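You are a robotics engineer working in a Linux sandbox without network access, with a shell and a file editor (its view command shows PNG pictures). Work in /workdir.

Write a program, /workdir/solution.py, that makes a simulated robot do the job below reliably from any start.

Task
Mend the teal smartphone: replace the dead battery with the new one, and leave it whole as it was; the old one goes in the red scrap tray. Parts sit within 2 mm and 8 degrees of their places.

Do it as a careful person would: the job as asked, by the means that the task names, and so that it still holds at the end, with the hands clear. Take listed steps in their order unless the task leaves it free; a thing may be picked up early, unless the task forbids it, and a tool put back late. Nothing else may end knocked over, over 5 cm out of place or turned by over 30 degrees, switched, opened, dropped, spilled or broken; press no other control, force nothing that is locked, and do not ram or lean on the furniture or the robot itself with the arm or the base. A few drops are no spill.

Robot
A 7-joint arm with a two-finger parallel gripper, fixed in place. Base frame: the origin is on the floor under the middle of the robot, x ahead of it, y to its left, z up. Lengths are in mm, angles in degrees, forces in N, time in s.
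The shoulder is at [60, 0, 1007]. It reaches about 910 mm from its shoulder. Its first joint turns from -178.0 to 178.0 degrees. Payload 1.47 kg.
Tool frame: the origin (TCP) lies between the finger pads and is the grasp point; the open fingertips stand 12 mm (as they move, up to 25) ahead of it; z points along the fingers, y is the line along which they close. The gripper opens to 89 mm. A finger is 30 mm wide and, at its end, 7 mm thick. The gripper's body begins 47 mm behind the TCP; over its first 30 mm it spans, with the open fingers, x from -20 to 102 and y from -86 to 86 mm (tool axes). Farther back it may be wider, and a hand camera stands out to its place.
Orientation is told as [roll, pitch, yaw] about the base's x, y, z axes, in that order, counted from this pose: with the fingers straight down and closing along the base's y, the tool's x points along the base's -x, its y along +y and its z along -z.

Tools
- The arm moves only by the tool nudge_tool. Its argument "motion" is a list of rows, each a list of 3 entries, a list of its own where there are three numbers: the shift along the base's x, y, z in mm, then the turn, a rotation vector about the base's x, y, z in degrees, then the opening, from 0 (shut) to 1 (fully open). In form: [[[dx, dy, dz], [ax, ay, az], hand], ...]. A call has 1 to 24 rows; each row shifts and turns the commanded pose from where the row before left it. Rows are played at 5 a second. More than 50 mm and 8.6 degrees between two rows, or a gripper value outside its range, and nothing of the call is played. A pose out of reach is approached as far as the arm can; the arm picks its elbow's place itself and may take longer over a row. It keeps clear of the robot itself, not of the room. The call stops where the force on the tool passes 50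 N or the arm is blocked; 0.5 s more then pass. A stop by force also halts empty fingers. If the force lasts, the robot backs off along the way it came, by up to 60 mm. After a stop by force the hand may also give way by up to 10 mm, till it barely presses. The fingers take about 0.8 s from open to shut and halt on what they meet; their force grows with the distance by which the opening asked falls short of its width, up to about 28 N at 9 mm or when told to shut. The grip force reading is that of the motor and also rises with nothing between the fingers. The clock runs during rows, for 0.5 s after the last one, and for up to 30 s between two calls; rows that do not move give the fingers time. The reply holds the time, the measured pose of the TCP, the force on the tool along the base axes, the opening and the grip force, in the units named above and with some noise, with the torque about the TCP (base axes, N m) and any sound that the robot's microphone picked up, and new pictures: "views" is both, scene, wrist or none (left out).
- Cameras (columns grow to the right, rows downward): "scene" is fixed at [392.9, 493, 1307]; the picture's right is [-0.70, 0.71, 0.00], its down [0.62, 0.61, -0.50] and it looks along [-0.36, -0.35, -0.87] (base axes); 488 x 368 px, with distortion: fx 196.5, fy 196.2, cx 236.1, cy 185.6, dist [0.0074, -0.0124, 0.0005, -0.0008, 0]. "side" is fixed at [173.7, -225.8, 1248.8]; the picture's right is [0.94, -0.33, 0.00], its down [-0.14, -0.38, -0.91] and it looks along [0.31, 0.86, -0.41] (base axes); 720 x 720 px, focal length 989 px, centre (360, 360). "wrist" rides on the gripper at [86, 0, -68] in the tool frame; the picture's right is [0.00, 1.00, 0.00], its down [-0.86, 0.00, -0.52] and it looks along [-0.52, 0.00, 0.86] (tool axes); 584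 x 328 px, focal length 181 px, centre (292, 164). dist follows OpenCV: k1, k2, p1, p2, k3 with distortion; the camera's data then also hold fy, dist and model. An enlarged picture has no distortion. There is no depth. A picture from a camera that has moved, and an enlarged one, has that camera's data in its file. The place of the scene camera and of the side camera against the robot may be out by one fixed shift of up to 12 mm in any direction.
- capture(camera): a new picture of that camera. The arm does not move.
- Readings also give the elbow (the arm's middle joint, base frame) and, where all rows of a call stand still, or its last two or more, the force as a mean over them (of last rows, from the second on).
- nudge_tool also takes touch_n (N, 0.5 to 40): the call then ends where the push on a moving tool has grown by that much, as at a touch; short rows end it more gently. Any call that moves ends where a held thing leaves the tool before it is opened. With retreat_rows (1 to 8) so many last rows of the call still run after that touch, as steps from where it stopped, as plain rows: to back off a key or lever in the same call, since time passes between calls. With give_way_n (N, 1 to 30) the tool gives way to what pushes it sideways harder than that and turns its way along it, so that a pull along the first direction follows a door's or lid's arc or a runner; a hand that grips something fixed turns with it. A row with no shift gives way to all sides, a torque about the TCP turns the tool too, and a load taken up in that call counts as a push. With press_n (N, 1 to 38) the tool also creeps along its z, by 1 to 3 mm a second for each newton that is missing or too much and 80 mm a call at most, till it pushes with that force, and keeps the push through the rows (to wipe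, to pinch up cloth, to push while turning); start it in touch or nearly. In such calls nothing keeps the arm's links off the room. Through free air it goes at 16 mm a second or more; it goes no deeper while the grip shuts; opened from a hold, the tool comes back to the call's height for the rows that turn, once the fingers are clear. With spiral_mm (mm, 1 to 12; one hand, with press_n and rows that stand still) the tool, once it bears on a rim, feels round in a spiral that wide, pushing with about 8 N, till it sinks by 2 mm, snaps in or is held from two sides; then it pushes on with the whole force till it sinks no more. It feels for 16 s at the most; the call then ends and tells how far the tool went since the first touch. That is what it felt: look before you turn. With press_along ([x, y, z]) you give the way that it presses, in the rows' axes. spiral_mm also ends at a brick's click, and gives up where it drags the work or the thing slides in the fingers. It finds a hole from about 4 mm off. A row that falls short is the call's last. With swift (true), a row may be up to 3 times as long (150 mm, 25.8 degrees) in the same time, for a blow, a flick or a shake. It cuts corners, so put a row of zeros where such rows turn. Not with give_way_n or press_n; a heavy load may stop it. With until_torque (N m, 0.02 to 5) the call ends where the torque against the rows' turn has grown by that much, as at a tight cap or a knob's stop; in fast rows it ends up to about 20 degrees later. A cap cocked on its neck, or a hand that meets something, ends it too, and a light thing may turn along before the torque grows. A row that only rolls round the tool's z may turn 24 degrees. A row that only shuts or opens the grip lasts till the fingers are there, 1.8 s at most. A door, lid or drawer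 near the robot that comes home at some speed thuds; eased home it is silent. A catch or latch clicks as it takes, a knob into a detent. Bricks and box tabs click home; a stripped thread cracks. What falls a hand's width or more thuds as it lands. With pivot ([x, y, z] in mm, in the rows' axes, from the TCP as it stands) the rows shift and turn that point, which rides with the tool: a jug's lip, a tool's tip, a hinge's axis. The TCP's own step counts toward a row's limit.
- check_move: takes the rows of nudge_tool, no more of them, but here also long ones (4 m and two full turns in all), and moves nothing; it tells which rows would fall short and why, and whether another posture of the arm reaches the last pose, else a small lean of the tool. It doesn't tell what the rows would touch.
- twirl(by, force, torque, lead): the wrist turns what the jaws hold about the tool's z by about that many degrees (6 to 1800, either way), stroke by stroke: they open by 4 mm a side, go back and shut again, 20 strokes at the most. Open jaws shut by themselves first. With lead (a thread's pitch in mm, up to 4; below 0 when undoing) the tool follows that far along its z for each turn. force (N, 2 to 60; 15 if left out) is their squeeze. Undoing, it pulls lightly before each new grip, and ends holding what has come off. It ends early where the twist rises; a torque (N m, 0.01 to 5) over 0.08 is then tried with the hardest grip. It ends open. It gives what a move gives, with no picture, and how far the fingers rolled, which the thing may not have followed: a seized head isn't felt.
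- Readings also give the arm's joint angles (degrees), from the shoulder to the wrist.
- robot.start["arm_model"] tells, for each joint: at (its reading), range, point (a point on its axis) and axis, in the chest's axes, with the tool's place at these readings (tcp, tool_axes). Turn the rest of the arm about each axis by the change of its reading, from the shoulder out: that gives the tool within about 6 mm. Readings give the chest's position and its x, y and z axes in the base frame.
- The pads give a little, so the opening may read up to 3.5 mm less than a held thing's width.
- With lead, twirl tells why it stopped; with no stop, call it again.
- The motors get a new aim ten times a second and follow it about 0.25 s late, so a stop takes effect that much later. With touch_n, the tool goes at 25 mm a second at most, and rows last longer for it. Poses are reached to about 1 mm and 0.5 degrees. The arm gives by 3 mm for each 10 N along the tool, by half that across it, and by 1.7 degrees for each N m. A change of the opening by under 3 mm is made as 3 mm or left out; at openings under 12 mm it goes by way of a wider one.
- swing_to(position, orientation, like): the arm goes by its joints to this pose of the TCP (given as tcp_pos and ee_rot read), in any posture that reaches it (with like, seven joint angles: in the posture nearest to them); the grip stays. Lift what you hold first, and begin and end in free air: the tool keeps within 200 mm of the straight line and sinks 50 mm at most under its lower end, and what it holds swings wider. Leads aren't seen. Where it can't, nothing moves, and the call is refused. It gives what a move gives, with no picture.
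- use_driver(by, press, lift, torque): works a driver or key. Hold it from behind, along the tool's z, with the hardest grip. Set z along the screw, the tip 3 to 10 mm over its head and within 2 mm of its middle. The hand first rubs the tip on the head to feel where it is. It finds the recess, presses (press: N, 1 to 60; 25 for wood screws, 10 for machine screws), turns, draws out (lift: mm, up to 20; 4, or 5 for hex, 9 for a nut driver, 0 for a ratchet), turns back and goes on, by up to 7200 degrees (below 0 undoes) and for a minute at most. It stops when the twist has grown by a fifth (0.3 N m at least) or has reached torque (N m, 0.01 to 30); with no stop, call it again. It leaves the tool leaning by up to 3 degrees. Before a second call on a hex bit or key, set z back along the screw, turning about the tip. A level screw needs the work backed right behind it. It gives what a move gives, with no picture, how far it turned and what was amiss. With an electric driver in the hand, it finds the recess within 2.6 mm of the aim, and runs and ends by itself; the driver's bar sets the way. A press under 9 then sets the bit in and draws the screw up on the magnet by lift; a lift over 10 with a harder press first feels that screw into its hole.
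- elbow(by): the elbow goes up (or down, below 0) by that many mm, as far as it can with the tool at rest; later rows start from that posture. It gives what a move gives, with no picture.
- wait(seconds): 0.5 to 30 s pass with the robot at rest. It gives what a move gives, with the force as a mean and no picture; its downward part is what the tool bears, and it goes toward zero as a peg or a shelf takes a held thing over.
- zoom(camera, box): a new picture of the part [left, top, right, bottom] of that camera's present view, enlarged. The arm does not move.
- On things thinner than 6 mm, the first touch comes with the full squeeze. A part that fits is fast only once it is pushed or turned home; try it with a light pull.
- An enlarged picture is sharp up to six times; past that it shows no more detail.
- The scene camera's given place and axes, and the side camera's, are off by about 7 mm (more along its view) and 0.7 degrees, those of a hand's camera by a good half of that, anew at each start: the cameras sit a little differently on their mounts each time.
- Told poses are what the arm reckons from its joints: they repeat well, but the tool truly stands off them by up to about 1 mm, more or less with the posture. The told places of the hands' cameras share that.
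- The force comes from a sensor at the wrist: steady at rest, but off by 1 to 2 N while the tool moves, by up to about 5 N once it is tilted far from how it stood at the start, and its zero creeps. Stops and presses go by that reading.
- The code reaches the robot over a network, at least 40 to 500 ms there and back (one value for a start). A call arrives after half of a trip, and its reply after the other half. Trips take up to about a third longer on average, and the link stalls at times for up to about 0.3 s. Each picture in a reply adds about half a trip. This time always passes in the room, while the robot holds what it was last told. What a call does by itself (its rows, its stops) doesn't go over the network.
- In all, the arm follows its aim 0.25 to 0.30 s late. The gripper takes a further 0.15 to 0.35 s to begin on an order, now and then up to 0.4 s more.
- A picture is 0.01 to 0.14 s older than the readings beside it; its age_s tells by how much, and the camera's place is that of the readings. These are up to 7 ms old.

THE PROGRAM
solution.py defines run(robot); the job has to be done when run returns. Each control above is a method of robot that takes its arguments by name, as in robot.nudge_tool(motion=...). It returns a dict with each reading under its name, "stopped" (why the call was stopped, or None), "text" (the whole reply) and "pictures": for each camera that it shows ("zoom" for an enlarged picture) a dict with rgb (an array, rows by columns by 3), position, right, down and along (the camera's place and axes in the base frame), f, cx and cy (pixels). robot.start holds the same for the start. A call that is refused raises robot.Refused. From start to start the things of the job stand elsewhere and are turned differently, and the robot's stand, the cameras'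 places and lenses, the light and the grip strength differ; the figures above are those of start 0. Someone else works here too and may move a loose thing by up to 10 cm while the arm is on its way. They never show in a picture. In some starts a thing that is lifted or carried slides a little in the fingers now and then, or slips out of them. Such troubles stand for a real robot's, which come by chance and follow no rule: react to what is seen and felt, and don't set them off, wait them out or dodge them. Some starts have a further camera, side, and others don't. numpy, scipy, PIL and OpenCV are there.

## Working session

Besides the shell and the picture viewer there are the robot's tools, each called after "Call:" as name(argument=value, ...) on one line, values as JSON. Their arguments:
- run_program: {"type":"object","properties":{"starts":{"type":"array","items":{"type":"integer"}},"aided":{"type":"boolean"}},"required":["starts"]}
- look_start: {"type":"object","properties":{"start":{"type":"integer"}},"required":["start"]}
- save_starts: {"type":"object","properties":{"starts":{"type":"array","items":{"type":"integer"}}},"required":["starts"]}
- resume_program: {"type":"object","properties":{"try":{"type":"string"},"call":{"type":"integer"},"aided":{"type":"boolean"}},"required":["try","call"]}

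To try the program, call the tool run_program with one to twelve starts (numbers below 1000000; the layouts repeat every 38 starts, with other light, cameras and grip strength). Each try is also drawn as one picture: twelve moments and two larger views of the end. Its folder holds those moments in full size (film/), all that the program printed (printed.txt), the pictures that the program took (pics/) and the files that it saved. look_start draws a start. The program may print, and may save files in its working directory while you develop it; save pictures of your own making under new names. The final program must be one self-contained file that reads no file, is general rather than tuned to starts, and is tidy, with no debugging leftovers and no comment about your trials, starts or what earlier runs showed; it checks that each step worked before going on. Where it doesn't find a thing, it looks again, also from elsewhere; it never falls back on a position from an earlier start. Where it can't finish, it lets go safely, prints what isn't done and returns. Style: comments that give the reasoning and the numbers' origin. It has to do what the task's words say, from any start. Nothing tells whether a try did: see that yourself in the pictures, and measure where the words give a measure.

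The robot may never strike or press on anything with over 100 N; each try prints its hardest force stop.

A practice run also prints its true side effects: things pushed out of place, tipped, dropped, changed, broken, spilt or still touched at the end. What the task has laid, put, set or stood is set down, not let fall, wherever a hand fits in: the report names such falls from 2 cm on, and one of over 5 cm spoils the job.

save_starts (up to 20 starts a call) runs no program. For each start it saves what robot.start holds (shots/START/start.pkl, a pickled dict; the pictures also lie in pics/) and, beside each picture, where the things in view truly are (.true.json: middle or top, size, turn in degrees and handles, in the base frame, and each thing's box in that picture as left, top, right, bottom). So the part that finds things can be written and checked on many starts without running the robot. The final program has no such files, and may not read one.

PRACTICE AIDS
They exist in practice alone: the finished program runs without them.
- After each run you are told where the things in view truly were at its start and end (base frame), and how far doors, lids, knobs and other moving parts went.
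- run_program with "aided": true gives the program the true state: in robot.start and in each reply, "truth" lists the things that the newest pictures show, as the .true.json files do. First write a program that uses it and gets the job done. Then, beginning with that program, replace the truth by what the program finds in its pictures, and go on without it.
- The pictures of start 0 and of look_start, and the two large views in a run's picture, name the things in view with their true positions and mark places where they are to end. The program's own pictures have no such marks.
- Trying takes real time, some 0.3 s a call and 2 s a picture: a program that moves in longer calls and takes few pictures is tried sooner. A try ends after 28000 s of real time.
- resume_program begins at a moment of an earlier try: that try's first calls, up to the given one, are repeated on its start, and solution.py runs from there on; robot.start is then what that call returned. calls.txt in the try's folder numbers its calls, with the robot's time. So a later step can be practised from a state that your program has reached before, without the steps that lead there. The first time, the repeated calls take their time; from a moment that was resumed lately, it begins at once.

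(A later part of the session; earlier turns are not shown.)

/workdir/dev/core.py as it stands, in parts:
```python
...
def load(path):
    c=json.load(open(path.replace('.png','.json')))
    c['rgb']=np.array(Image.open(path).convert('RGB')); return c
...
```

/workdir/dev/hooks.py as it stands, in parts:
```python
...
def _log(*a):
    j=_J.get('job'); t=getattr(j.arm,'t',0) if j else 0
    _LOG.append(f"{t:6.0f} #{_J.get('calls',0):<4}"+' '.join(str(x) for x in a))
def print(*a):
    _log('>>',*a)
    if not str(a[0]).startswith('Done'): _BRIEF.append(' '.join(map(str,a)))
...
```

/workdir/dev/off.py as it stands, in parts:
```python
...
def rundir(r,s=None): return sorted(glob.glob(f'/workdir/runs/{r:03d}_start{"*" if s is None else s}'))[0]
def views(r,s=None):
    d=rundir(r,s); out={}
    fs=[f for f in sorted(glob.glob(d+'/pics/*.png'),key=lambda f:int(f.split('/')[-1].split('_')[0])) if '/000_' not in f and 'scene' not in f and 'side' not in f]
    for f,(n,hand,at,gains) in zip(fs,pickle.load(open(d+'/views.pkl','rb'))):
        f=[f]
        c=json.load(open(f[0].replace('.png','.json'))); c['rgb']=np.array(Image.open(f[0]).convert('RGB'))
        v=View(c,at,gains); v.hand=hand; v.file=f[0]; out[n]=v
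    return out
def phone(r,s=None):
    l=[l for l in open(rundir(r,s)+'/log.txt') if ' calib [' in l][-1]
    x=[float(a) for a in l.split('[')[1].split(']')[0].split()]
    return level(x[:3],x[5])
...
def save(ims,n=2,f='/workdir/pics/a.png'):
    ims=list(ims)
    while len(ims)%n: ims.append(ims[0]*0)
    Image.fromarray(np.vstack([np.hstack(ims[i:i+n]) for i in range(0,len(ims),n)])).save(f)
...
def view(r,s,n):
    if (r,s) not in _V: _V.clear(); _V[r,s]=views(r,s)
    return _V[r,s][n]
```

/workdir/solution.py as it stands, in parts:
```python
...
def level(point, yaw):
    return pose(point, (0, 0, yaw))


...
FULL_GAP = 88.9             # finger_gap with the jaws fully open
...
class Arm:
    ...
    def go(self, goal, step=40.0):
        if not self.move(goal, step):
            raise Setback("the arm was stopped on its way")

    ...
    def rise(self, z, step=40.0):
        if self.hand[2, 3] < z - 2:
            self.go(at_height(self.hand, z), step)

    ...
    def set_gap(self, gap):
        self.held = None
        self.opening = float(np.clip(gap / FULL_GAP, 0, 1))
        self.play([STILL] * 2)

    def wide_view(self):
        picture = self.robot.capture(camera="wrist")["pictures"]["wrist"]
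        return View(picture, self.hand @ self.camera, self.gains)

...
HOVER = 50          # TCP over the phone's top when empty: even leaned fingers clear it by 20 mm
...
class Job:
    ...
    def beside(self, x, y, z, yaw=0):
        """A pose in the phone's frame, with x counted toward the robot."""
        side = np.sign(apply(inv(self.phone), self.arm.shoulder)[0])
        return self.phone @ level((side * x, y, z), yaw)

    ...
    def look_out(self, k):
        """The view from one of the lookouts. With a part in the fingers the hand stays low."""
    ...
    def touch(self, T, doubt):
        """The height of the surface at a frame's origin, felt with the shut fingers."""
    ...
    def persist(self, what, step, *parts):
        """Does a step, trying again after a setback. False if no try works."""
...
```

```bash
cd /workdir && cat dev/hooks.py dev/drops.py dev/off.py dev/lg.sh; ls runs | tail -20
```

```text
# ===================== development hooks =====================
import functools, sys, time, pickle
np.set_printoptions(precision=2, suppress=True, linewidth=200)
_LOG=[]; _J={}; _BRIEF=[]
_print=print
def _log(*a):
    j=_J.get('job'); t=getattr(j.arm,'t',0) if j else 0
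    _LOG.append(f"{t:6.0f} #{_J.get('calls',0):<4}"+' '.join(str(x) for x in a))
def print(*a):
    _log('>>',*a)
    if not str(a[0]).startswith('Done'): _BRIEF.append(' '.join(map(str,a)))
def _rel(T):
    j=_J['job']
    if T is None: return None
    return numbers(T) if j.phone is None else numbers(inv(j.phone)@T)
class _Proxy:
    def __init__(s,r): s._r=r; s.start=r.start; s.Refused=r.Refused
    def __getattr__(s,n):
        f=getattr(s._r,n)
        def g(**k):
            r=f(**k); _J['calls']=_J.get('calls',0)+1
            if 't' in r: _J['job'].arm.t=r['t']
            if 'elbow' in r: _J.setdefault('joints',[]).append(f"{_J['calls']} {n} {r['tcp_pos']} {r['ee_rot']} {r['joint angles']} {r['elbow']}")
            if r.get('heard'): _log('heard',r['heard'])
            if r.get('stopped') and 'as was asked' not in str(r['stopped']): _log('STOP',r['stopped'])
            if 'out of reach' in r.get('text',''): _log('REACH',[l for l in r['text'].split('\n') if 'out of reach' in l][0][:300],r['joint angles'],r['tcp_pos'],r['ee_rot'])
            if r.get('truth'):
                t=r['truth']; t=t.get('things',t) if isinstance(t,dict) else t
                for x in t: _J.setdefault('truth',{})[x['name']]=x
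            return r
        return g
def _wrap(cls,name,after):
    f=getattr(cls,name)
    @functools.wraps(f)
    def g(self,*a,**k):
        r=f(self,*a,**k); after(self,r,*a,**k); return r
    setattr(cls,name,g)
_fit=fit
def fit(view,edges,guess,spread,reach=4.0):
    T,q=_fit(view,edges,guess,spread,reach); _J.setdefault('q',[]).append(round(float(q),2)); return T,q
def _q():
    q=_J.get('q',[]); _J['q']=[]; return q if len(q)<4 else (q[0],max(q),len(q),q[-1])
_VIEWS=[]
def _keep(arm,v,*a): _VIEWS.append((_J['calls'],arm.hand.copy(),v.pose.copy(),arm.gains.copy()))
_wrap(Arm,'close_view',_keep); _wrap(Arm,'wide_view',_keep)
_wrap(Job,'spot_phone',lambda j,r:_log('spot',None if r is None else numbers(r),_q()))
_wrap(Job,'find_phone',lambda j,r:_log('gains',j.arm.gains))
_wrap(Job,'calibrate',lambda j,r:_log('calib',numbers(j.phone),'cam',numbers(inv(pose((0,86,68),(148.85,0,0)))@j.arm.camera),_q()))
_wrap(Job,'touch',lambda j,r,T,d:_log('touch',round(r-T[2,3],2),'F',j.arm.force-j.arm.tare))
_wrap(Job,'sight',lambda j,r,p,g:_log('sight',p.name,_rel(r),_q()))
_wrap(Job,'see_tray',lambda j,r,*a:_log('tray',r,_rel(j.tray),_q()))
_wrap(Job,'free_spot',lambda j,r,p,*a:_log('spot for',p.name,_rel(r)))
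_wrap(Job,'see_grip',lambda j,r,p:_log('grip',p.name,numbers(grasp(p)@j.grip),_q(),j.arm.gap))
_wrap(Job,'take',lambda j,r,p:_log('picked',p.name,numbers(grasp(p)@j.grip),j.arm.gap))
_wrap(Job,'see_board',lambda j,r:_log('board',_rel(r),_q()))
_wrap(Job,'release',lambda j,r,p,z:_log('released',p.name,_rel(j.places[p])))
_wrap(Arm,'settle',lambda a,r,g,t:_log('  settle',numbers(inv(g)@a.hand),'F',a.force))
_play=Arm.play
def _p(self,steps,**o):
    r=_play(self,steps,**o)
    if sys._getframe(1).f_code.co_name=='push':
        j=_J['job']; _log('    push',_rel(self.hand@j.grip if self.held else self.hand)[[0,1,2,5]],'F',(self.force-self.tare)@j.phone[:3,:3])
    if sys._getframe(1).f_code.co_name=='settle' and _J.get('verbose'):
        _log('    st',numbers(inv(sys._getframe(1).f_locals['goal'])@self.hand))
    return r
Arm.play=_p
_J['verbose']=False
_ls=least_squares
def least_squares(f,x,**k):
    r=_ls(f,x,**k); _log('ba max',abs(r.fun).max().round(1),'rms',r.fun.std().round(2),r.fun.round(1) if _J.get('verbose') else ''); return r
_init=Job.__init__
def _i(self,robot): _J['job']=self; _init(self,robot)
Job.__init__=_i
_run=run
def run(robot):
    t0=time.process_time()
    try: _run(_Proxy(robot))
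    finally:
        open('log.txt','w').write('\n'.join(_LOG)+'\n'); open('joints.txt','w').write('\n'.join(_J['joints'])+'\n'); pickle.dump(_VIEWS,open('views.pkl','wb'))
        _print(' | '.join(_BRIEF)[:700],'cpu %.0f'%(time.process_time()-t0))

# ===== practice only: let go of parts on the way, to see how they land =====
import random, json
def _truth(part):
    key={'cover':'smartphone cover'}.get(part.name,part.name)
    return _J.get('truth',{}).get(key)
def _drop_on_way(job,part,T,rng):
    arm=job.arm; z=job.top+CARRY+part.size[2]
    arm.rise(arm.hand[2,3]+z-(arm.hand@job.grip)[2,3],20)
    goal=at_height(T,z)@inv(job.grip); play=arm.play; got=[]
    arm.play=lambda steps,**o: got.extend(steps) or True
    arm.move(goal,25); del arm.play
    k=rng.randrange(0,len(got)-1); op=(part.size[0]+5)/FULL_GAP
    rows=[[list(map(float,d)),list(map(float,w)),0.0 if i<k else op] for i,(d,w) in enumerate(got)][:k+4]
    arm.held=None; arm.opening=op
    arm.note(job.robot.nudge_tool(motion=rows[:24]))
    job.places[part]=at_height(flat(arm.hand@job.grip),job.heights(part)[0])
    return k,len(got)
def _run(robot):
    job=Job(robot); arm=job.arm
    rng=random.Random(str(robot.start['joint angles'])+SEED)
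    job.persist('find',job.find_phone); job.persist('cal',job.calibrate)
    job.see_tray(job.look_out(0)); out=[]
    for part in (COVER,COIL,BRACKET,DEAD_BATTERY,NEW_BATTERY):
        try:
            spot=job.tray_spot(part) if part is DEAD_BATTERY else job.seat(part) if part is NEW_BATTERY else job.free_spot(part)
            job.locate(part); job.take(part)
            back=part in (COVER,COIL,BRACKET) and rng.random()<.4
            if back: job.carry(part,spot); spot=job.seat(part)
            k=_drop_on_way(job,part,spot,rng)
            arm.rise(job.top+HOVER); arm.set_gap(FULL_GAP); _J['truth']={}
            ns=[]
            for i in range(2): job.look_out(i); ns.append(_J['calls'])
            t=_truth(part)
            if t:
                G=level(t['centre'],yaw_of(job.phone)); job.hover(G); arm.close_view(apply(G,[(x,y,0) for x in (-55,55) for y in (-55,55)])); ns.append(_J['calls'])
                job.places[part]=level(t['centre'],t['yaw'])
                _log('DROP',part.name,back,k,apply(inv(job.phone),t['centre']).round(),t['yaw'],t['tilt'],t['foot_top_z'])
            out.append((part.name,back,t,ns))
        except Setback as e: _log('fail',part.name,e); 
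        if arm.held: break
    json.dump(out,open('drops.json','w'))
import sys,time,json,pickle,glob
from PIL import Image
for f in ('10_geom','20_parts','30_vision','40_arm','50_job'): exec(open(f'/workdir/src/{f}.py').read())
np.set_printoptions(precision=2, suppress=True, linewidth=200)
def rundir(r,s=None): return sorted(glob.glob(f'/workdir/runs/{r:03d}_start{"*" if s is None else s}'))[0]
def views(r,s=None):
    d=rundir(r,s); out={}
    fs=[f for f in sorted(glob.glob(d+'/pics/*.png'),key=lambda f:int(f.split('/')[-1].split('_')[0])) if '/000_' not in f and 'scene' not in f and 'side' not in f]
    for f,(n,hand,at,gains) in zip(fs,pickle.load(open(d+'/views.pkl','rb'))):
        f=[f]
        c=json.load(open(f[0].replace('.png','.json'))); c['rgb']=np.array(Image.open(f[0]).convert('RGB'))
        v=View(c,at,gains); v.hand=hand; v.file=f[0]; out[n]=v
    return out
def phone(r,s=None):
    l=[l for l in open(rundir(r,s)+'/log.txt') if ' calib [' in l][-1]
    x=[float(a) for a in l.split('[')[1].split(']')[0].split()]
    return level(x[:3],x[5])
def project(v,P):
    p=apply(inv(v.pose),P); return p[:,:2]/p[:,2:]*v.focal+v.centre
def draw(v,edges,T,scale=1,reach=1.5,gain=1):
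    im=cv2.resize(np.clip(v.rgb*gain,0,255).astype(np.uint8),None,fx=scale,fy=scale)
    p,m,al,_=silhouette(edges,T,v.eye); px=np.linalg.norm(p-v.eye,axis=1).mean()/v.focal
    off,st=match(v,p,m,al,edges[:,7:],reach,px)
    for q,q2,o,s in zip(project(v,p)*scale,project(v,p+off[:,None]*m)*scale,off,st):
        ok=s>7 and abs(o)<max(.3,px)
        cv2.circle(im,(int(q[0]),int(q[1])),1,(0,255,0) if ok else (255,0,255),-1)
        if not ok and s>7: cv2.circle(im,(int(q2[0]),int(q2[1])),1,(255,255,0),-1)
    return im,off,st
def save(ims,n=2,f='/workdir/pics/a.png'):
    ims=list(ims)
    while len(ims)%n: ims.append(ims[0]*0)
    Image.fromarray(np.vstack([np.hstack(ims[i:i+n]) for i in range(0,len(ims),n)])).save(f)
def sides(v,T,e,reach):
    p,m,al,_=silhouette(e,T,v.eye); px=np.linalg.norm(p-v.eye,axis=1).mean()/v.focal
    off,st=match(v,p,m,al,e[:,7:],reach,px); out=(e[:,3:5]@T[:3,:2].T); off=off/(m*out).sum(1)
    r=[]
    for n in ((-1,0),(1,0),(0,1),(0,-1)):
        k=(e[:,3]==n[0])&(e[:,4]==n[1])
        if k.any(): r.append(f'{np.median((e[k,:2]@np.abs(n))+off[k]*sum(n)):6.2f}({np.median(st[k]):3.0f})')
    return ' '.join(r)
def events(kind,part,runs):
    """(run, start, call, numbers) of the log lines of that kind."""
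    for r in runs:
        for d in sorted(glob.glob(f'/workdir/runs/{r:03d}_start*')):
            s=int(d.split('start')[-1])
            for l in open(d+'/log.txt'):
                if f' {kind} {part} [' in l:
                    yield r,s,int(l.split('#')[1].split()[0]),np.array(l.split('[')[1].split(']')[0].split(),float)
_V={}
def view(r,s,n):
    if (r,s) not in _V: _V.clear(); _V[r,s]=views(r,s)
    return _V[r,s][n]
#!/bin/sh
# lg.sh run start [from to]
d=$(ls -d /workdir/runs/$(printf %03d $1)_start$2)
grep -v -E ' st \[|settle|ba max' $d/log.txt | awk -v a=${3:-0} -v b=${4:-99999} '$1>=a && $1<=b' | cut -c1-170
024_start1
024_start2
024_start3
024_start4
024_start5
024_start6
025_start10
026_start11
026_start12
026_start13
026_start14
026_start15
026_start16
026_start3
026_start4
026_start5
026_start7
026_start8
026_start9
027_start2
```

```bash
cd /workdir && grep -E 'DROP|fail' runs/027_start2/log.txt; ls runs/027_start2; python3 -c "
import json
for x in json.load(open('runs/027_start2/drops.json')): print(x)
" | cut -c1-600
```

```text
    64 #51  DROP cover False (2, 6) [ 68.  -5. -30.] 41.0 9 [740.0, 758.0]
    98 #80  DROP coil plate True (4, 7) [-10. -29.  -3.] 36.0 8 [769.0, 784.0]
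   131 #108 DROP connector bracket True (6, 13) [-67.  -8. -37.] -110.0 180 [740.0, 744.0]
   142 #117 fail dead battery the fingers do not get down beside it
   183 #153 DROP new battery False (5, 8) [-23. -22.   1.] 47.0 8 [774.0, 786.0]
calls.txt
drops.json
film
film.png
joints.txt
log.txt
pics
printed.txt
solution.py
views.pkl
['cover', False, {'name': 'smartphone cover', 'centre': [370.0, 589.0, 749.0], 'size': [59.0, 124.0, 8.0], 'yaw': 41.0, 'tilt': 9, 'foot_top_z': [740.0, 758.0]}, [47, 49, 51]]
['coil plate', True, {'name': 'coil plate', 'centre': [331.0, 517.0, 776.0], 'size': [48.0, 50.0, 6.0], 'yaw': 36.0, 'tilt': 8, 'foot_top_z': [769.0, 784.0]}, [76, 78, 80]]
['connector bracket', True, {'name': 'connector bracket', 'centre': [276.0, 492.0, 742.0], 'size': [36.0, 12.0, 4.0], 'yaw': -110.0, 'tilt': 180, 'foot_top_z': [740.0, 744.0]}, [104, 106, 108]]
['new battery', False, {'name': 'new battery', 'centre': [317.0, 512.0, 780.0], 'size': [42.0, 71.0, 5.0], 'yaw': 47.0, 'tilt': 8, 'foot_top_z': [774.0, 786.0]}, [149, 151, 153]]
```

Call:
run_program(starts=[0,1,3,4,5,6,7,8,9,10,11,12], aided=true)

```text
start 0: the program ran to its end; ended at 269 s after 170 calls; force stops 0; side effects: none; picture: runs/028_start0/film.png
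truly, at the start (base frame, mm): new battery middle [343.0, 417.0, 754.0], turned 56.0 degrees; smartphone cover middle [424.0, 580.0, 775.0], turned 45.0 degrees; red scrap tray top [272.0, 513.0, 744.0], turned 45.0 degrees; battery rest middle [348.0, 414.0, 746.0], turned 56.0 degrees; scrap tray middle [272.0, 513.0, 752.0], turned 45.0 degrees
truly, at the end (base frame, mm): new battery middle [364.0, 455.0, 746.0], turned 51.0 degrees; coil plate middle [433.0, 572.0, 774.0], turned 45.0 degrees; connector bracket middle [424.0, 475.0, 742.0], turned -5.0 degrees; smartphone cover middle [424.0, 526.0, 762.0], turned 53.0 degrees; dead battery middle [428.0, 576.0, 773.0], turned 45.0 degrees; red scrap tray top [272.0, 513.0, 744.0], turned 45.0 degrees; battery rest middle [348.0, 414.0, 746.0], turned 56.0 degrees; scrap tray middle [272.0, 513.0, 752.0], turned 45.0 degrees; smartphone leaflet middle [247.0, 794.0, 873.0], turned 46.0 degrees
 cpu 18

start 1: the program ran to its end; ended at 184 s after 148 calls; force stops 0; side effects: none; picture: runs/028_start1/film.png
truly, at the start (base frame, mm): new battery middle [348.0, 428.0, 754.0], turned 60.0 degrees; smartphone cover middle [353.0, 580.0, 775.0], turned 45.0 degrees; red scrap tray top [228.0, 550.0, 744.0], turned -42.0 degrees; door lever middle [-271.0, 538.0, 1021.0], turned to -0.0 degrees (shut 0.0, open 40.0); scrap tray middle [228.0, 550.0, 752.0], turned -42.0 degrees
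truly, at the end (base frame, mm): new battery middle [359.0, 568.0, 777.0], turned 46.0 degrees; coil plate middle [169.0, 438.0, 743.0], turned 35.0 degrees; connector bracket middle [253.0, 557.0, 760.0], turned -1.0 degrees; smartphone cover middle [264.0, 423.0, 757.0], turned 57.0 degrees; dead battery middle [280.0, 570.0, 769.0], turned -5.0 degrees; red scrap tray top [228.0, 550.0, 744.0], turned -42.0 degrees; scrap tray middle [228.0, 550.0, 752.0], turned -42.0 degrees; battery rest middle [354.0, 425.0, 746.0], turned 60.0 degrees; smartphone leaflet middle [228.0, 833.0, 873.0], turned 49.0 degrees; polishing cloth middle [582.0, 831.0, 758.0], its own corners [[637.0, 819.0, 741.0], [625.0, 898.0, 751.0], [454.0, 826.0, 741.0], [596.0, 770.0, 741.0]], 24% lying open
truly, parts that move: door lever turns from 0 (shut) to 40 (open) degrees: -0 at the start, -0 to -0 on the way, -0 at the end
 cpu 8

start 3: the program ran to its end; ended at 283 s after 193 calls; force stops 0; side effects: none; picture: runs/028_start3/film.png
truly, at the start (base frame, mm): new battery middle [334.0, 414.0, 754.0], turned 34.0 degrees; smartphone cover middle [424.0, 580.0, 775.0], turned 45.0 degrees; red scrap tray top [272.0, 513.0, 744.0], turned 45.0 degrees; battery rest middle [337.0, 408.0, 746.0], turned 34.0 degrees
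truly, at the end (base frame, mm): new battery middle [349.0, 442.0, 750.0], turned 39.0 degrees; coil plate middle [433.0, 572.0, 774.0], turned 45.0 degrees; connector bracket middle [392.0, 488.0, 742.0], turned -56.0 degrees; smartphone cover middle [450.0, 497.0, 765.0], turned 24.0 degrees; dead battery middle [428.0, 576.0, 773.0], turned 45.0 degrees; red scrap tray top [272.0, 513.0, 744.0], turned 45.0 degrees; battery rest middle [337.0, 408.0, 746.0], turned 34.0 degrees; scrap tray middle [272.0, 513.0, 752.0], turned 45.0 degrees; smartphone leaflet middle [286.0, 830.0, 873.0], turned 43.0 degrees
 cpu 25

start 4: the program ran to its end; ended at 202 s after 145 calls; force stops 0; side effects: none; picture: runs/028_start4/film.png
truly, at the start (base frame, mm): new battery middle [370.0, 330.0, 754.0], turned 76.0 degrees; smartphone cover middle [424.0, 509.0, 775.0], turned 45.0 degrees; red scrap tray top [272.0, 442.0, 744.0], turned 45.0 degrees; scrap tray middle [272.0, 442.0, 752.0], turned 45.0 degrees; smartphone leaflet middle [239.0, 681.0, 873.0], turned 40.0 degrees; battery rest middle [376.0, 328.0, 746.0], turned 76.0 degrees; door lever middle [-200.0, 467.0, 1021.0], turned to -0.0 degrees (shut 0.0, open 40.0)
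truly, at the end (base frame, mm): new battery middle [384.0, 361.0, 749.0], turned 73.0 degrees; coil plate middle [433.0, 500.0, 774.0], turned 45.0 degrees; connector bracket middle [381.0, 503.0, 763.0], turned 53.0 degrees; smartphone cover middle [486.0, 512.0, 762.0], turned 35.0 degrees; dead battery middle [428.0, 505.0, 773.0], turned 45.0 degrees; red scrap tray top [272.0, 442.0, 744.0], turned 45.0 degrees; battery rest middle [376.0, 328.0, 746.0], turned 76.0 degrees; scrap tray middle [272.0, 442.0, 752.0], turned 45.0 degrees; smartphone leaflet middle [239.0, 681.0, 873.0], turned 40.0 degrees
truly, parts that move: door lever turns from 0 (shut) to 40 (open) degrees: -0 at the start, -0 to -0 on the way, -0 at the end
 cpu 18

start 5: the program ran to its end; ended at 222 s after 152 calls; force stops 0; side effects: none; picture: runs/028_start5/film.png
truly, at the start (base frame, mm): new battery middle [317.0, 319.0, 754.0], turned 59.0 degrees; smartphone cover middle [353.0, 509.0, 775.0], turned 45.0 degrees; red scrap tray top [201.0, 442.0, 744.0], turned 45.0 degrees; scrap tray middle [201.0, 442.0, 752.0], turned 45.0 degrees; battery rest middle [323.0, 316.0, 746.0], turned 59.0 degrees; smartphone leaflet middle [198.0, 722.0, 873.0], turned 49.0 degrees
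truly, at the end (base frame, mm): new battery middle [343.0, 430.0, 747.0], turned 51.0 degrees; coil plate middle [362.0, 501.0, 774.0], turned 45.0 degrees; smartphone cover middle [360.0, 516.0, 777.0], turned 45.0 degrees; dead battery middle [357.0, 505.0, 773.0], turned 45.0 degrees; red scrap tray top [201.0, 442.0, 744.0], turned 45.0 degrees; battery rest middle [323.0, 316.0, 746.0], turned 59.0 degrees; scrap tray middle [201.0, 442.0, 752.0], turned 45.0 degrees; smartphone leaflet middle [194.0, 732.0, 873.0], turned 49.0 degrees; polishing cloth middle [582.0, 760.0, 758.0], its own corners [[637.0, 748.0, 741.0], [625.0, 827.0, 751.0], [454.0, 755.0, 741.0], [596.0, 699.0, 741.0]], 24% lying open
truly, parts that move: door lever turns from 0 (shut) to 40 (open) degrees: -0 at the start, -0 to -0 on the way, -0 at the end
 cpu 20

start 6: the program ran to its end; ended at 180 s after 149 calls; force stops 0; side effects: none; picture: runs/028_start6/film.png
truly, at the start (base frame, mm): new battery middle [277.0, 387.0, 754.0], turned 62.0 degrees; smartphone cover middle [283.0, 580.0, 775.0], turned 45.0 degrees; red scrap tray top [131.0, 513.0, 744.0], turned 45.0 degrees; scrap tray middle [131.0, 513.0, 752.0], turned 45.0 degrees; door lever middle [-342.0, 538.0, 1021.0], turned to -0.0 degrees (shut 0.0, open 40.0); smartphone leaflet middle [81.0, 741.0, 873.0], turned 44.0 degrees; battery rest middle [283.0, 384.0, 746.0], turned 62.0 degrees
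truly, at the end (base frame, mm): new battery middle [281.0, 412.0, 752.0], turned 65.0 degrees; coil plate middle [289.0, 568.0, 777.0], turned 45.0 degrees; connector bracket middle [221.0, 550.0, 742.0], turned 146.0 degrees; smartphone cover middle [398.0, 615.0, 744.0], turned 46.0 degrees; dead battery middle [287.0, 576.0, 773.0], turned 45.0 degrees; red scrap tray top [131.0, 513.0, 744.0], turned 45.0 degrees; battery rest middle [283.0, 384.0, 746.0], turned 62.0 degrees; scrap tray middle [131.0, 513.0, 752.0], turned 45.0 degrees; smartphone leaflet middle [81.0, 741.0, 873.0], turned 44.0 degrees
truly, parts that move: door lever turns from 0 (shut) to 40 (open) degrees: -0 at the start, -0 to -0 on the way, -0 at the end
 cpu 7

start 7: the program ran to its end; ended at 291 s after 157 calls; force stops 0; side effects: none; picture: runs/028_start7/film.png
truly, at the start (base frame, mm): new battery middle [382.0, 293.0, 754.0], turned 46.0 degrees; smartphone cover middle [460.0, 474.0, 775.0], turned 45.0 degrees; red scrap tray top [308.0, 407.0, 744.0], turned 45.0 degrees; battery rest middle [387.0, 289.0, 746.0], turned 46.0 degrees; scrap tray middle [308.0, 407.0, 752.0], turned 45.0 degrees
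truly, at the end (base frame, mm): new battery middle [399.0, 326.0, 749.0], turned 46.0 degrees; coil plate middle [468.0, 466.0, 774.0], turned 45.0 degrees; connector bracket middle [494.0, 539.0, 742.0], turned -43.0 degrees; smartphone cover middle [446.0, 423.0, 762.0], turned 57.0 degrees; dead battery middle [464.0, 470.0, 773.0], turned 45.0 degrees; red scrap tray top [308.0, 407.0, 744.0], turned 45.0 degrees; battery rest middle [387.0, 289.0, 746.0], turned 46.0 degrees; scrap tray middle [308.0, 407.0, 752.0], turned 45.0 degrees; smartphone leaflet middle [242.0, 629.0, 873.0], turned 49.0 degrees
 cpu 18

start 8: the program ran to its end; ended at 213 s after 154 calls; force stops 0; side effects: none; picture: runs/028_start8/film.png
truly, at the start (base frame, mm): new battery middle [233.0, 279.0, 754.0], turned 26.0 degrees; smartphone cover middle [318.0, 474.0, 775.0], turned 45.0 degrees; red scrap tray top [166.0, 407.0, 744.0], turned 45.0 degrees; battery rest middle [236.0, 274.0, 746.0], turned 26.0 degrees; scrap tray middle [166.0, 407.0, 752.0], turned 45.0 degrees
truly, at the end (base frame, mm): new battery middle [259.0, 312.0, 747.0], turned 34.0 degrees; coil plate middle [286.0, 373.0, 743.0], turned 43.0 degrees; connector bracket middle [292.0, 415.0, 747.0], turned -155.0 degrees; smartphone cover middle [375.0, 530.0, 744.0], turned 44.0 degrees; dead battery middle [260.0, 446.0, 748.0], turned 27.0 degrees; red scrap tray top [166.0, 407.0, 744.0], turned 45.0 degrees; battery rest middle [236.0, 274.0, 746.0], turned 26.0 degrees; scrap tray middle [166.0, 407.0, 752.0], turned 45.0 degrees; smartphone leaflet middle [160.0, 653.0, 873.0], turned 44.0 degrees
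 cpu 9

start 9: the program ran to its end; ended at 202 s after 156 calls; force stops 0; side effects: none; picture: runs/028_start9/film.png
truly, at the start (base frame, mm): new battery middle [288.0, 306.0, 754.0], turned 47.0 degrees; smartphone cover middle [353.0, 509.0, 775.0], turned 45.0 degrees; red scrap tray top [201.0, 442.0, 744.0], turned 45.0 degrees; scrap tray middle [201.0, 442.0, 752.0], turned 45.0 degrees; smartphone leaflet middle [177.0, 683.0, 873.0], turned 46.0 degrees; battery rest middle [293.0, 301.0, 746.0], turned 47.0 degrees
truly, at the end (base frame, mm): new battery middle [354.0, 491.0, 779.0], turned 44.0 degrees; coil plate middle [323.0, 395.0, 743.0], turned -67.0 degrees; connector bracket middle [367.0, 451.0, 765.0], turned 45.0 degrees; smartphone cover middle [424.0, 580.0, 744.0], turned -134.0 degrees; dead battery middle [292.0, 467.0, 742.0], turned 44.0 degrees; red scrap tray top [201.0, 442.0, 744.0], turned 45.0 degrees; scrap tray middle [201.0, 442.0, 752.0], turned 45.0 degrees; battery rest middle [293.0, 301.0, 746.0], turned 47.0 degrees; smartphone leaflet middle [177.0, 683.0, 873.0], turned 46.0 degrees; polishing cloth middle [582.0, 760.0, 758.0], its own corners [[637.0, 748.0, 741.0], [625.0, 827.0, 751.0], [454.0, 755.0, 741.0], [596.0, 699.0, 741.0]], 24% lying open
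 cpu 6

start 10: the program ran to its end; ended at 199 s after 156 calls; force stops 0; side effects: none; picture: runs/028_start10/film.png
truly, at the start (base frame, mm): new battery middle [349.0, 447.0, 754.0], turned 34.0 degrees; smartphone cover middle [389.0, 615.0, 775.0], turned 45.0 degrees; red scrap tray top [261.0, 566.0, 744.0], turned -150.0 degrees; battery rest middle [353.0, 441.0, 746.0], turned 34.0 degrees; scrap tray middle [261.0, 566.0, 752.0], turned -150.0 degrees; smartphone leaflet middle [170.0, 776.0, 873.0], turned 45.0 degrees
truly, at the end (base frame, mm): new battery middle [368.0, 513.0, 745.0], turned 35.0 degrees; coil plate middle [399.0, 607.0, 774.0], turned 45.0 degrees; connector bracket middle [258.0, 453.0, 742.0], turned 31.0 degrees; smartphone cover middle [418.0, 544.0, 767.0], turned 18.0 degrees; dead battery middle [393.0, 612.0, 773.0], turned 45.0 degrees; red scrap tray top [261.0, 566.0, 744.0], turned -150.0 degrees; battery rest middle [353.0, 441.0, 746.0], turned 34.0 degrees; scrap tray middle [261.0, 566.0, 752.0], turned -150.0 degrees; smartphone leaflet middle [170.0, 776.0, 873.0], turned 45.0 degrees; polishing cloth middle [617.0, 866.0, 758.0], its own corners [[673.0, 854.0, 741.0], [660.0, 933.0, 751.0], [490.0, 861.0, 741.0], [632.0, 805.0, 741.0]], 24% lying open
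 cpu 17

start 11: the program ran to its end; ended at 220 s after 151 calls; force stops 0; side effects: none; picture: runs/028_start11/film.png
truly, at the start (base frame, mm): new battery middle [335.0, 300.0, 754.0], turned 45.0 degrees; smartphone cover middle [353.0, 438.0, 775.0], turned 45.0 degrees; red scrap tray top [201.0, 371.0, 744.0], turned 45.0 degrees; battery rest middle [339.0, 295.0, 746.0], turned 45.0 degrees
truly, at the end (base frame, mm): new battery middle [342.0, 338.0, 749.0], turned 47.0 degrees; coil plate middle [361.0, 430.0, 774.0], turned 45.0 degrees; connector bracket middle [334.0, 458.0, 775.0], turned 45.0 degrees; smartphone cover middle [386.0, 465.0, 762.0], turned 41.0 degrees; dead battery middle [357.0, 434.0, 773.0], turned 45.0 degrees; red scrap tray top [201.0, 371.0, 744.0], turned 45.0 degrees; battery rest middle [339.0, 295.0, 746.0], turned 45.0 degrees; scrap tray middle [201.0, 371.0, 752.0], turned 45.0 degrees; smartphone leaflet middle [152.0, 578.0, 873.0], turned 49.0 degrees; polishing cloth middle [582.0, 689.0, 758.0], its own corners [[637.0, 677.0, 741.0], [625.0, 756.0, 751.0], [454.0, 685.0, 741.0], [596.0, 628.0, 741.0]], 24% lying open
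 cpu 21

start 12: the program ran to its end; ended at 196 s after 142 calls; force stops 0; side effects: none; picture: runs/028_start12/film.png
truly, at the start (base frame, mm): new battery middle [392.0, 358.0, 754.0], turned 23.0 degrees; smartphone cover middle [424.0, 509.0, 775.0], turned 45.0 degrees; red scrap tray top [272.0, 442.0, 744.0], turned 45.0 degrees; battery rest middle [394.0, 352.0, 746.0], turned 23.0 degrees; scrap tray middle [272.0, 442.0, 752.0], turned 45.0 degrees
truly, at the end (base frame, mm): new battery middle [378.0, 431.0, 745.0], turned -146.0 degrees; coil plate middle [432.0, 500.0, 774.0], turned 45.0 degrees; connector bracket middle [405.0, 528.0, 775.0], turned 45.0 degrees; smartphone cover middle [473.0, 516.0, 762.0], turned 39.0 degrees; dead battery middle [428.0, 505.0, 773.0], turned 45.0 degrees; red scrap tray top [272.0, 442.0, 744.0], turned 45.0 degrees; battery rest middle [394.0, 352.0, 746.0], turned 23.0 degrees; scrap tray middle [272.0, 442.0, 752.0], turned 45.0 degrees; smartphone leaflet middle [222.0, 690.0, 873.0], turned 49.0 degrees; polishing cloth middle [652.0, 760.0, 758.0], its own corners [[708.0, 748.0, 741.0], [695.0, 827.0, 751.0], [525.0, 755.0, 741.0], [667.0, 699.0, 741.0]], 24% lying open
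 cpu 19
```

```bash
cd /workdir && for d in runs/028_*; do echo $d; grep -E 'DROP|fail' $d/log.txt | cut -c12-150; done
```

```text
runs/028_start0
 DROP cover True (8, 13) [-42. -39. -18.] 55.0 40 [740.0, 784.0]
 fail coil plate the fingers do not get down beside it
 DROP connector bracket True (0, 9) [-75. -74. -38.] -5.0 0 [740.0, 744.0]
 fail dead battery it is not to be seen
 DROP new battery False (1, 9) [-132.  -46.  -34.] 51.0 9 [740.0, 753.0]
runs/028_start1
 DROP cover False (5, 10) [-142.  -43.  -14.] 54.0 4 [756.0, 775.0]
 DROP coil plate False (9, 11) [-227.   26.  -36.] 43.0 0 [740.0, 746.0]
 DROP connector bracket True (4, 8) [ -1. -19.  -1.] 44.0 0 [776.0, 780.0]
 DROP dead battery False (5, 12) [-60.  44. -10.] -5.0 9 [760.0, 777.0]
 DROP new battery False (3, 7) [ -5. -13.  -2.] 46.0 2 [774.0, 781.0]
runs/028_start10
 DROP cover True (7, 13) [-30. -70. -10.] 16.0 21 [739.0, 796.0]
 fail coil plate the fingers do not get down beside it
 DROP connector bracket False (7, 10) [-207.  -23.  -36.] 31.0 0 [740.0, 744.0]
 fail dead battery it is not to be seen
 DROP new battery False (1, 8) [-87. -59. -33.] 35.0 8 [740.0, 750.0]
runs/028_start11
 DROP cover True (2, 6) [ 42.  -5. -17.] 42.0 40 [740.0, 784.0]
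 fail coil plate the fingers do not get down beside it
 fail connector bracket something is in the fingers' way
 fail dead battery it is not to be seen
 DROP new battery False (1, 7) [-80. -64. -30.] 47.0 19 [740.0, 758.0]
runs/028_start12
 DROP cover False (1, 11) [ 42. -31. -17.] 36.0 40 [740.0, 784.0]
 fail coil plate the fingers do not get down beside it
 fail connector bracket something is in the fingers' way
 fail dead battery it is not to be seen
 DROP new battery False (4, 8) [-89. -23. -34.] -146.0 176 [739.0, 750.0]
runs/028_start3
 DROP cover True (6, 13) [-33. -62. -10.] 15.0 22 [739.0, 797.0]
 fail coil plate it is not to be seen
 DROP connector bracket False (7, 13) [-87. -43. -36.] -56.0 180 [740.0, 744.0]
 fail dead battery it is not to be seen
 DROP new battery False (0, 9) [-150.  -45.  -28.] 39.0 20 [740.0, 760.0]
runs/028_start4
 DROP cover False (2, 11) [ 44. -42. -17.] 33.0 40 [740.0, 784.0]
 fail coil plate something is in the fingers' way
 DROP connector bracket True (3, 6) [-35.  25. -16.] 53.0 51 [748.0, 779.0]
 fail dead battery it is not to be seen
 DROP new battery False (0, 9) [-133.  -77.  -30.] 73.0 19 [740.0, 758.0]
runs/028_start5
 DROP cover True (4, 6) [ 9. -0. -2.] 45.0 8 [769.0, 786.0]
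 fail coil plate it is not to be seen
 fail connector bracket the arm does not reach that far
 fail dead battery it is not to be seen
 DROP new battery False (4, 9) [-63. -49. -32.] 51.0 12 [740.0, 755.0]
runs/028_start6
 DROP cover False (4, 6) [106. -57. -36.] 46.0 0 [740.0, 748.0]
 DROP coil plate True (4, 6) [ -5. -13.  -3.] 45.0 6 [771.0, 782.0]
 DROP connector bracket True (1, 6) [-65.  21. -38.] 146.0 180 [740.0, 744.0]
 fail dead battery the fingers do not get down beside it
 DROP new battery False (0, 9) [-120. -119.  -28.] 65.0 20 [742.0, 762.0]
runs/028_start7
 DROP cover True (3, 6) [-45. -26. -17.] 55.0 40 [740.0, 784.0]
 fail coil plate the fingers do not get down beside it
 DROP connector bracket True (5, 13) [ 70.  21. -37.] -43.0 180 [740.0, 744.0]
 fail dead battery it is not to be seen
 DROP new battery False (0, 9) [-148.  -62.  -30.] 46.0 17 [740.0, 757.0]
runs/028_start8
 DROP cover True (0, 6) [ 80.  -1. -35.] 44.0 0 [740.0, 748.0]
 DROP coil plate False (4, 6) [-94. -49. -36.] 43.0 0 [740.0, 746.0]
 DROP connector bracket False (1, 8) [-62. -22. -32.] -159.0 166 [740.0, 754.0]
 DROP dead battery False (4, 13) [-61.  21. -31.] 27.0 11 [740.0, 756.0]
 DROP new battery False (0, 10) [-157.  -73.  -32.] 34.0 10 [740.0, 754.0]
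runs/028_start9
 DROP cover False (1, 6) [100.  -1. -35.] -134.0 180 [740.0, 748.0]
 DROP coil plate False (2, 6) [-102.  -60.  -36.] -67.0 180 [740.0, 746.0]
 DROP connector bracket True (2, 8) [-31. -52. -14.] 45.0 59 [748.0, 781.0]
 DROP dead battery False (4, 13) [-73.  13. -37.] 44.0 0 [740.0, 745.0]
 DROP new battery False (7, 10) [-12. -14.   0.] 44.0 10 [770.0, 788.0]
```

```bash
cd /workdir && cat > dev/t1.py <<'E'
exec(open('/workdir/dev/off.py').read())
ims=[]
for r,s,k in [(28,9,0),(28,9,1),(28,12,-1),(28,7,1),(28,7,0),(28,9,2),(28,4,1),(28,3,0)]:
    d=json.load(open(rundir(r,s)+'/drops.json'))[k]
    v=view(r,s,d[3][-1]); print(d[0],d[2]['tilt'],v.rgb.shape)
    ims.append(cv2.resize(np.clip(v.rgb,0,255).astype(np.uint8),(584,328)))
save(ims)
E
python3 dev/t1.py
```

```text
cover 180 (328, 584, 3)
coil plate 180 (328, 584, 3)
new battery 176 (328, 584, 3)
connector bracket 180 (328, 584, 3)
cover 40 (328, 584, 3)
connector bracket 59 (328, 584, 3)
connector bracket 51 (328, 584, 3)
cover 22 (328, 584, 3)
```

View /workdir/pics/a.png

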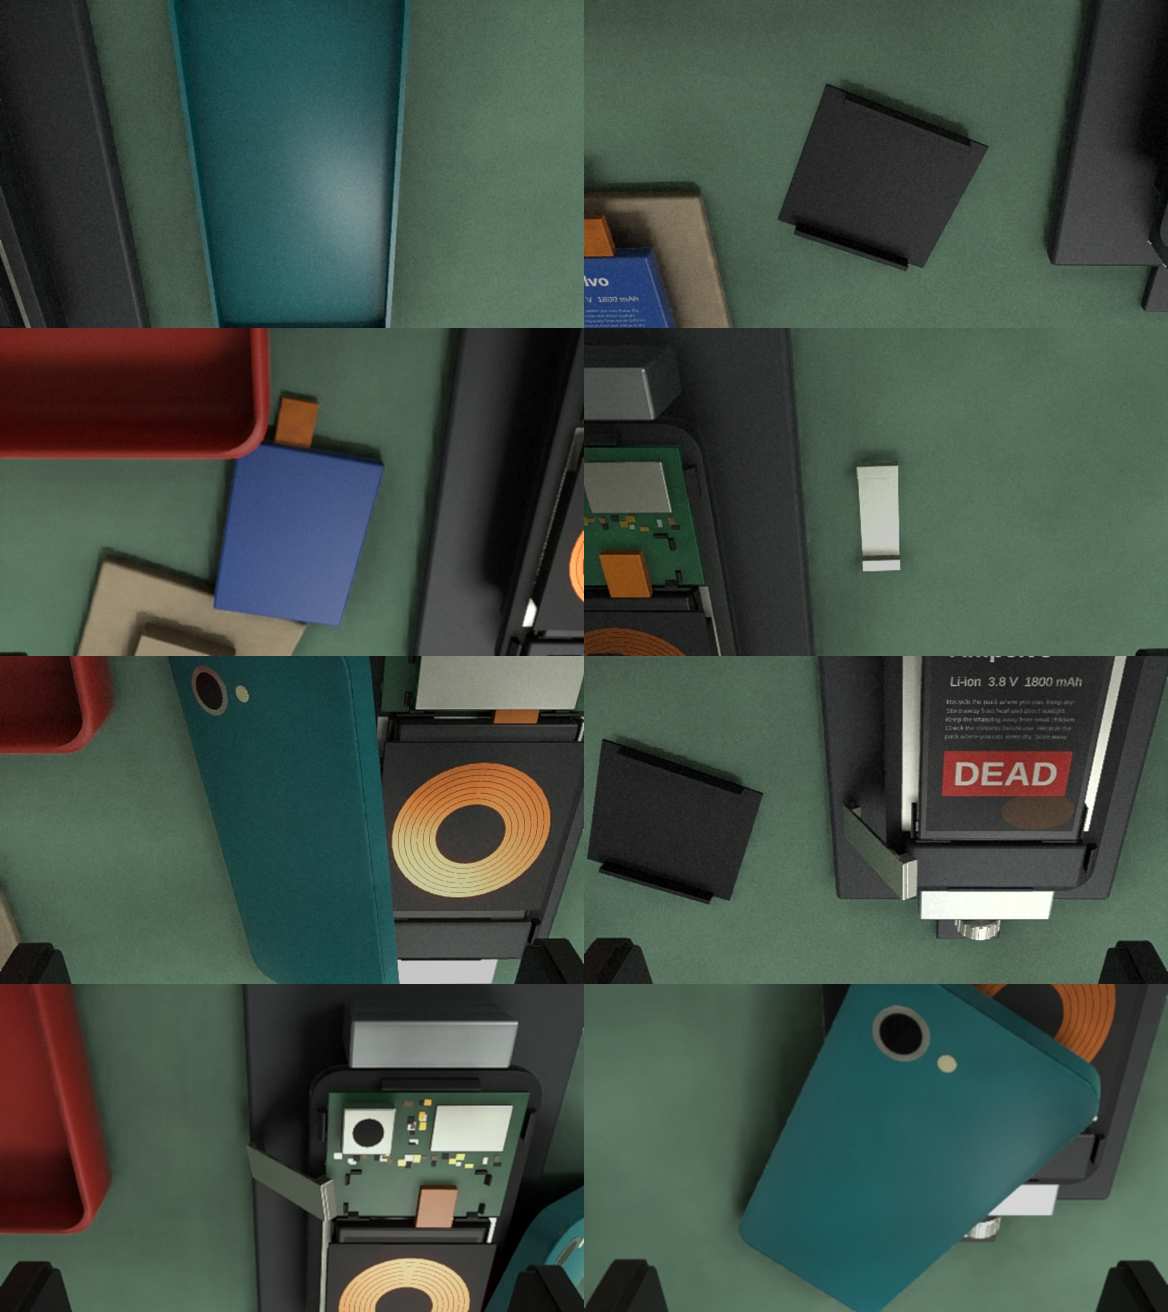

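```bash
cd /workdir && python3 - <<'E'
from PIL import Image
import glob
a=Image.open('start0/pics/000_side.png').convert('RGB'); print(a.size)
fs=sorted(glob.glob('runs/028_start9/film/*')); print(fs)
for f in fs[-3:]: print(Image.open(f).size)
E
```

```text
(720, 720)
['runs/028_start9/film/00_0s.png', 'runs/028_start9/film/01_19s.png', 'runs/028_start9/film/02_31s.png', 'runs/028_start9/film/03_49s.png', 'runs/028_start9/film/04_65s.png', 'runs/028_start9/film/05_84s.png', 'runs/028_start9/film/06_96s.png', 'runs/028_start9/film/07_114s.png', 'runs/028_start9/film/08_136s.png', 'runs/028_start9/film/09_162s.png', 'runs/028_start9/film/10_180s.png', 'runs/028_start9/film/11_202s.png']
(640, 400)
(640, 400)
(640, 400)
```

View /workdir/runs/028_start9/film.png

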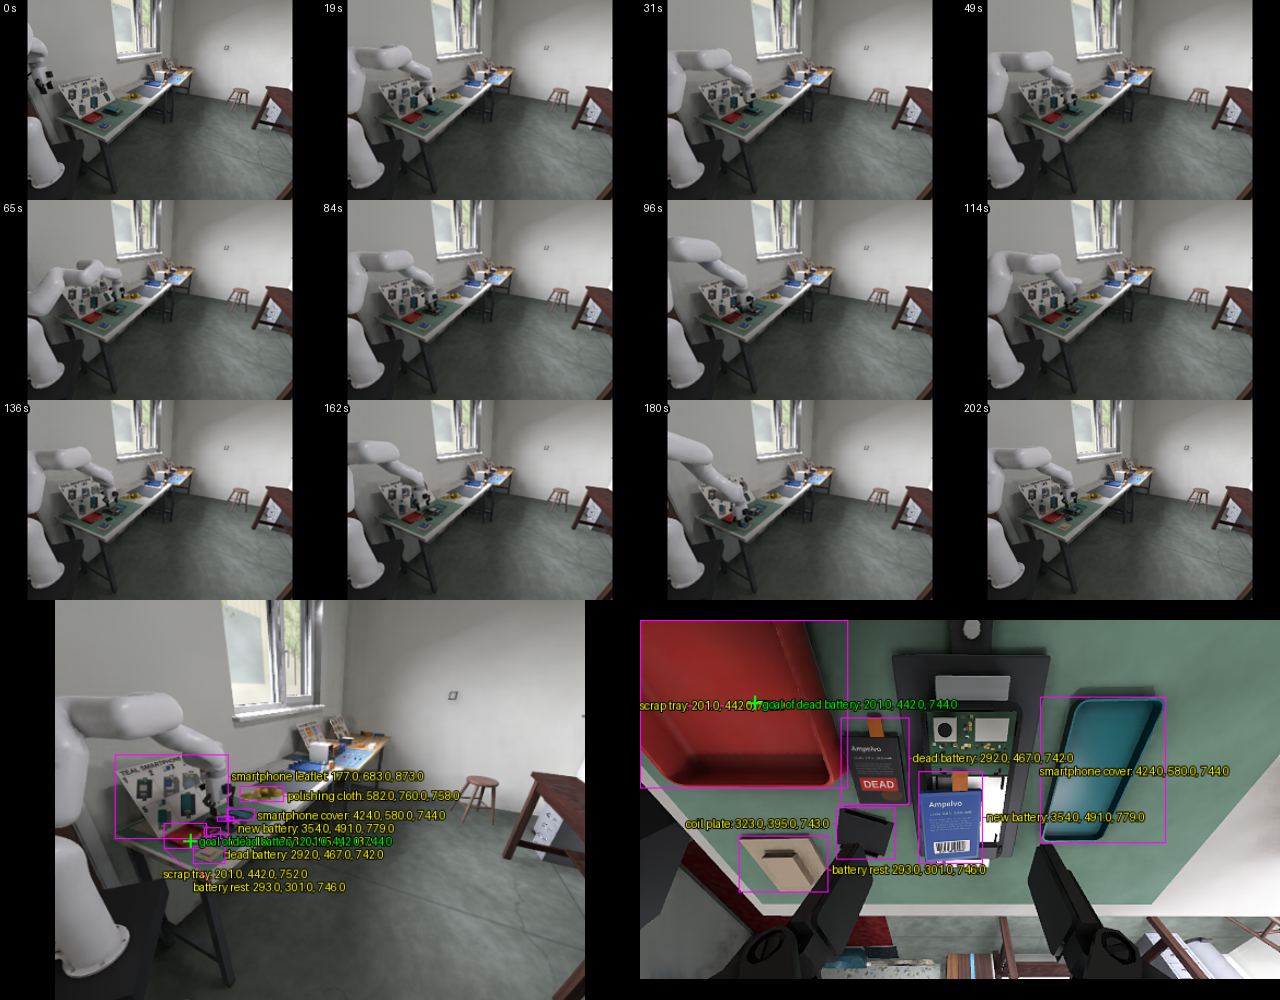

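```bash
cd /workdir && cat > dev/measure.py <<'E'

def _run(robot):
    job=Job(robot); arm=job.arm
    job.persist('find',job.find_phone); job.persist('cal',job.calibrate)
    for u,v,z,yaw in [(-43,0,-25,0),(0,70,0,90),(0,-70,0,90),(0,-84,-5,90),(0,102,-22,90)]:
        T=job.phone@level((u,v,z),-yaw)
        try:
            h=job.touch(T,14); _log('H',u,v,round(h-job.mat,1))
        except Setback as e: _log('H',u,v,e)
        arm.rise(job.top+HOVER)
    arm.set_gap(FULL_GAP)
    arm.go(job.beside(150,-20,60,-90)); arm.wide_view()
    arm.go(job.beside(0,-60,80,0)); arm.wide_view()
    job.look_out(0)
    for gap in (50,20):
        arm.go(level((330,330,1000),70)); arm.set_gap(gap)
        r=robot.capture(camera='side'); _log('side',arm.hand.round(2).tolist(),arm.gap)
E
cat src/*.py dev/hooks.py dev/measure.py > solution.py
```

```text
(no output)
```

Call:
run_program(starts=[0], aided=true)

```text
start 0: the program ran to its end; ended at 116 s after 70 calls; force stops 0; side effects: none; picture: runs/029_start0/film.png
truly, at the start (base frame, mm): new battery middle [343.0, 417.0, 754.0], turned 56.0 degrees; smartphone cover middle [424.0, 580.0, 775.0], turned 45.0 degrees; red scrap tray top [272.0, 513.0, 744.0], turned 45.0 degrees; battery rest middle [348.0, 414.0, 746.0], turned 56.0 degrees; scrap tray middle [272.0, 513.0, 752.0], turned 45.0 degrees
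truly, at the end (base frame, mm): new battery middle [343.0, 417.0, 754.0], turned 56.0 degrees; smartphone cover middle [424.0, 580.0, 775.0], turned 45.0 degrees; red scrap tray top [272.0, 513.0, 744.0], turned 45.0 degrees; battery rest middle [348.0, 414.0, 746.0], turned 56.0 degrees; scrap tray middle [272.0, 513.0, 752.0], turned 45.0 degrees
 cpu 3
```

```bash
cd /workdir && grep -E ' H |side' runs/029_start0/log.txt; cat > dev/t2.py <<'E'
exec(open('/workdir/dev/off.py').read())
vs=list(views(29,0).values())[-3:]
P=phone(29,0)
ims=[np.clip(v.rgb*1.3,0,255).astype(np.uint8) for v in vs]
fs=sorted(glob.glob('runs/029_start0/pics/*side.png'))[-2:]
a=np.hstack([np.array(Image.open(f).convert('RGB').resize((584,584))) for f in fs])
b=np.hstack([cv2.resize(ims[0][60:260,120:460],(584,344)),cv2.resize(ims[1][40:240,120:460],(584,344))])
Image.fromarray(np.vstack([a,b])).save('pics/a.png')
E
python3 dev/t2.py
```

```text
    45 #28  H -43 0 7.7
    58 #35  H 0 70 31.2
    71 #42  H 0 -70 31.3
    82 #49  H 0 -84 25.6
    96 #56  H 0 102 6.6
   113 #67  side [[0.34, -0.94, 0.0, 330.1], [0.94, 0.34, 0.0, 329.6], [-0.0, 0.0, 1.0, 1000.1], [0.0, 0.0, 0.0, 1.0]] 50.2
   116 #70  side [[0.34, -0.94, 0.0, 330.1], [0.94, 0.34, 0.0, 329.6], [-0.0, 0.0, 1.0, 1000.1], [0.0, 0.0, 0.0, 1.0]] 20.1
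```

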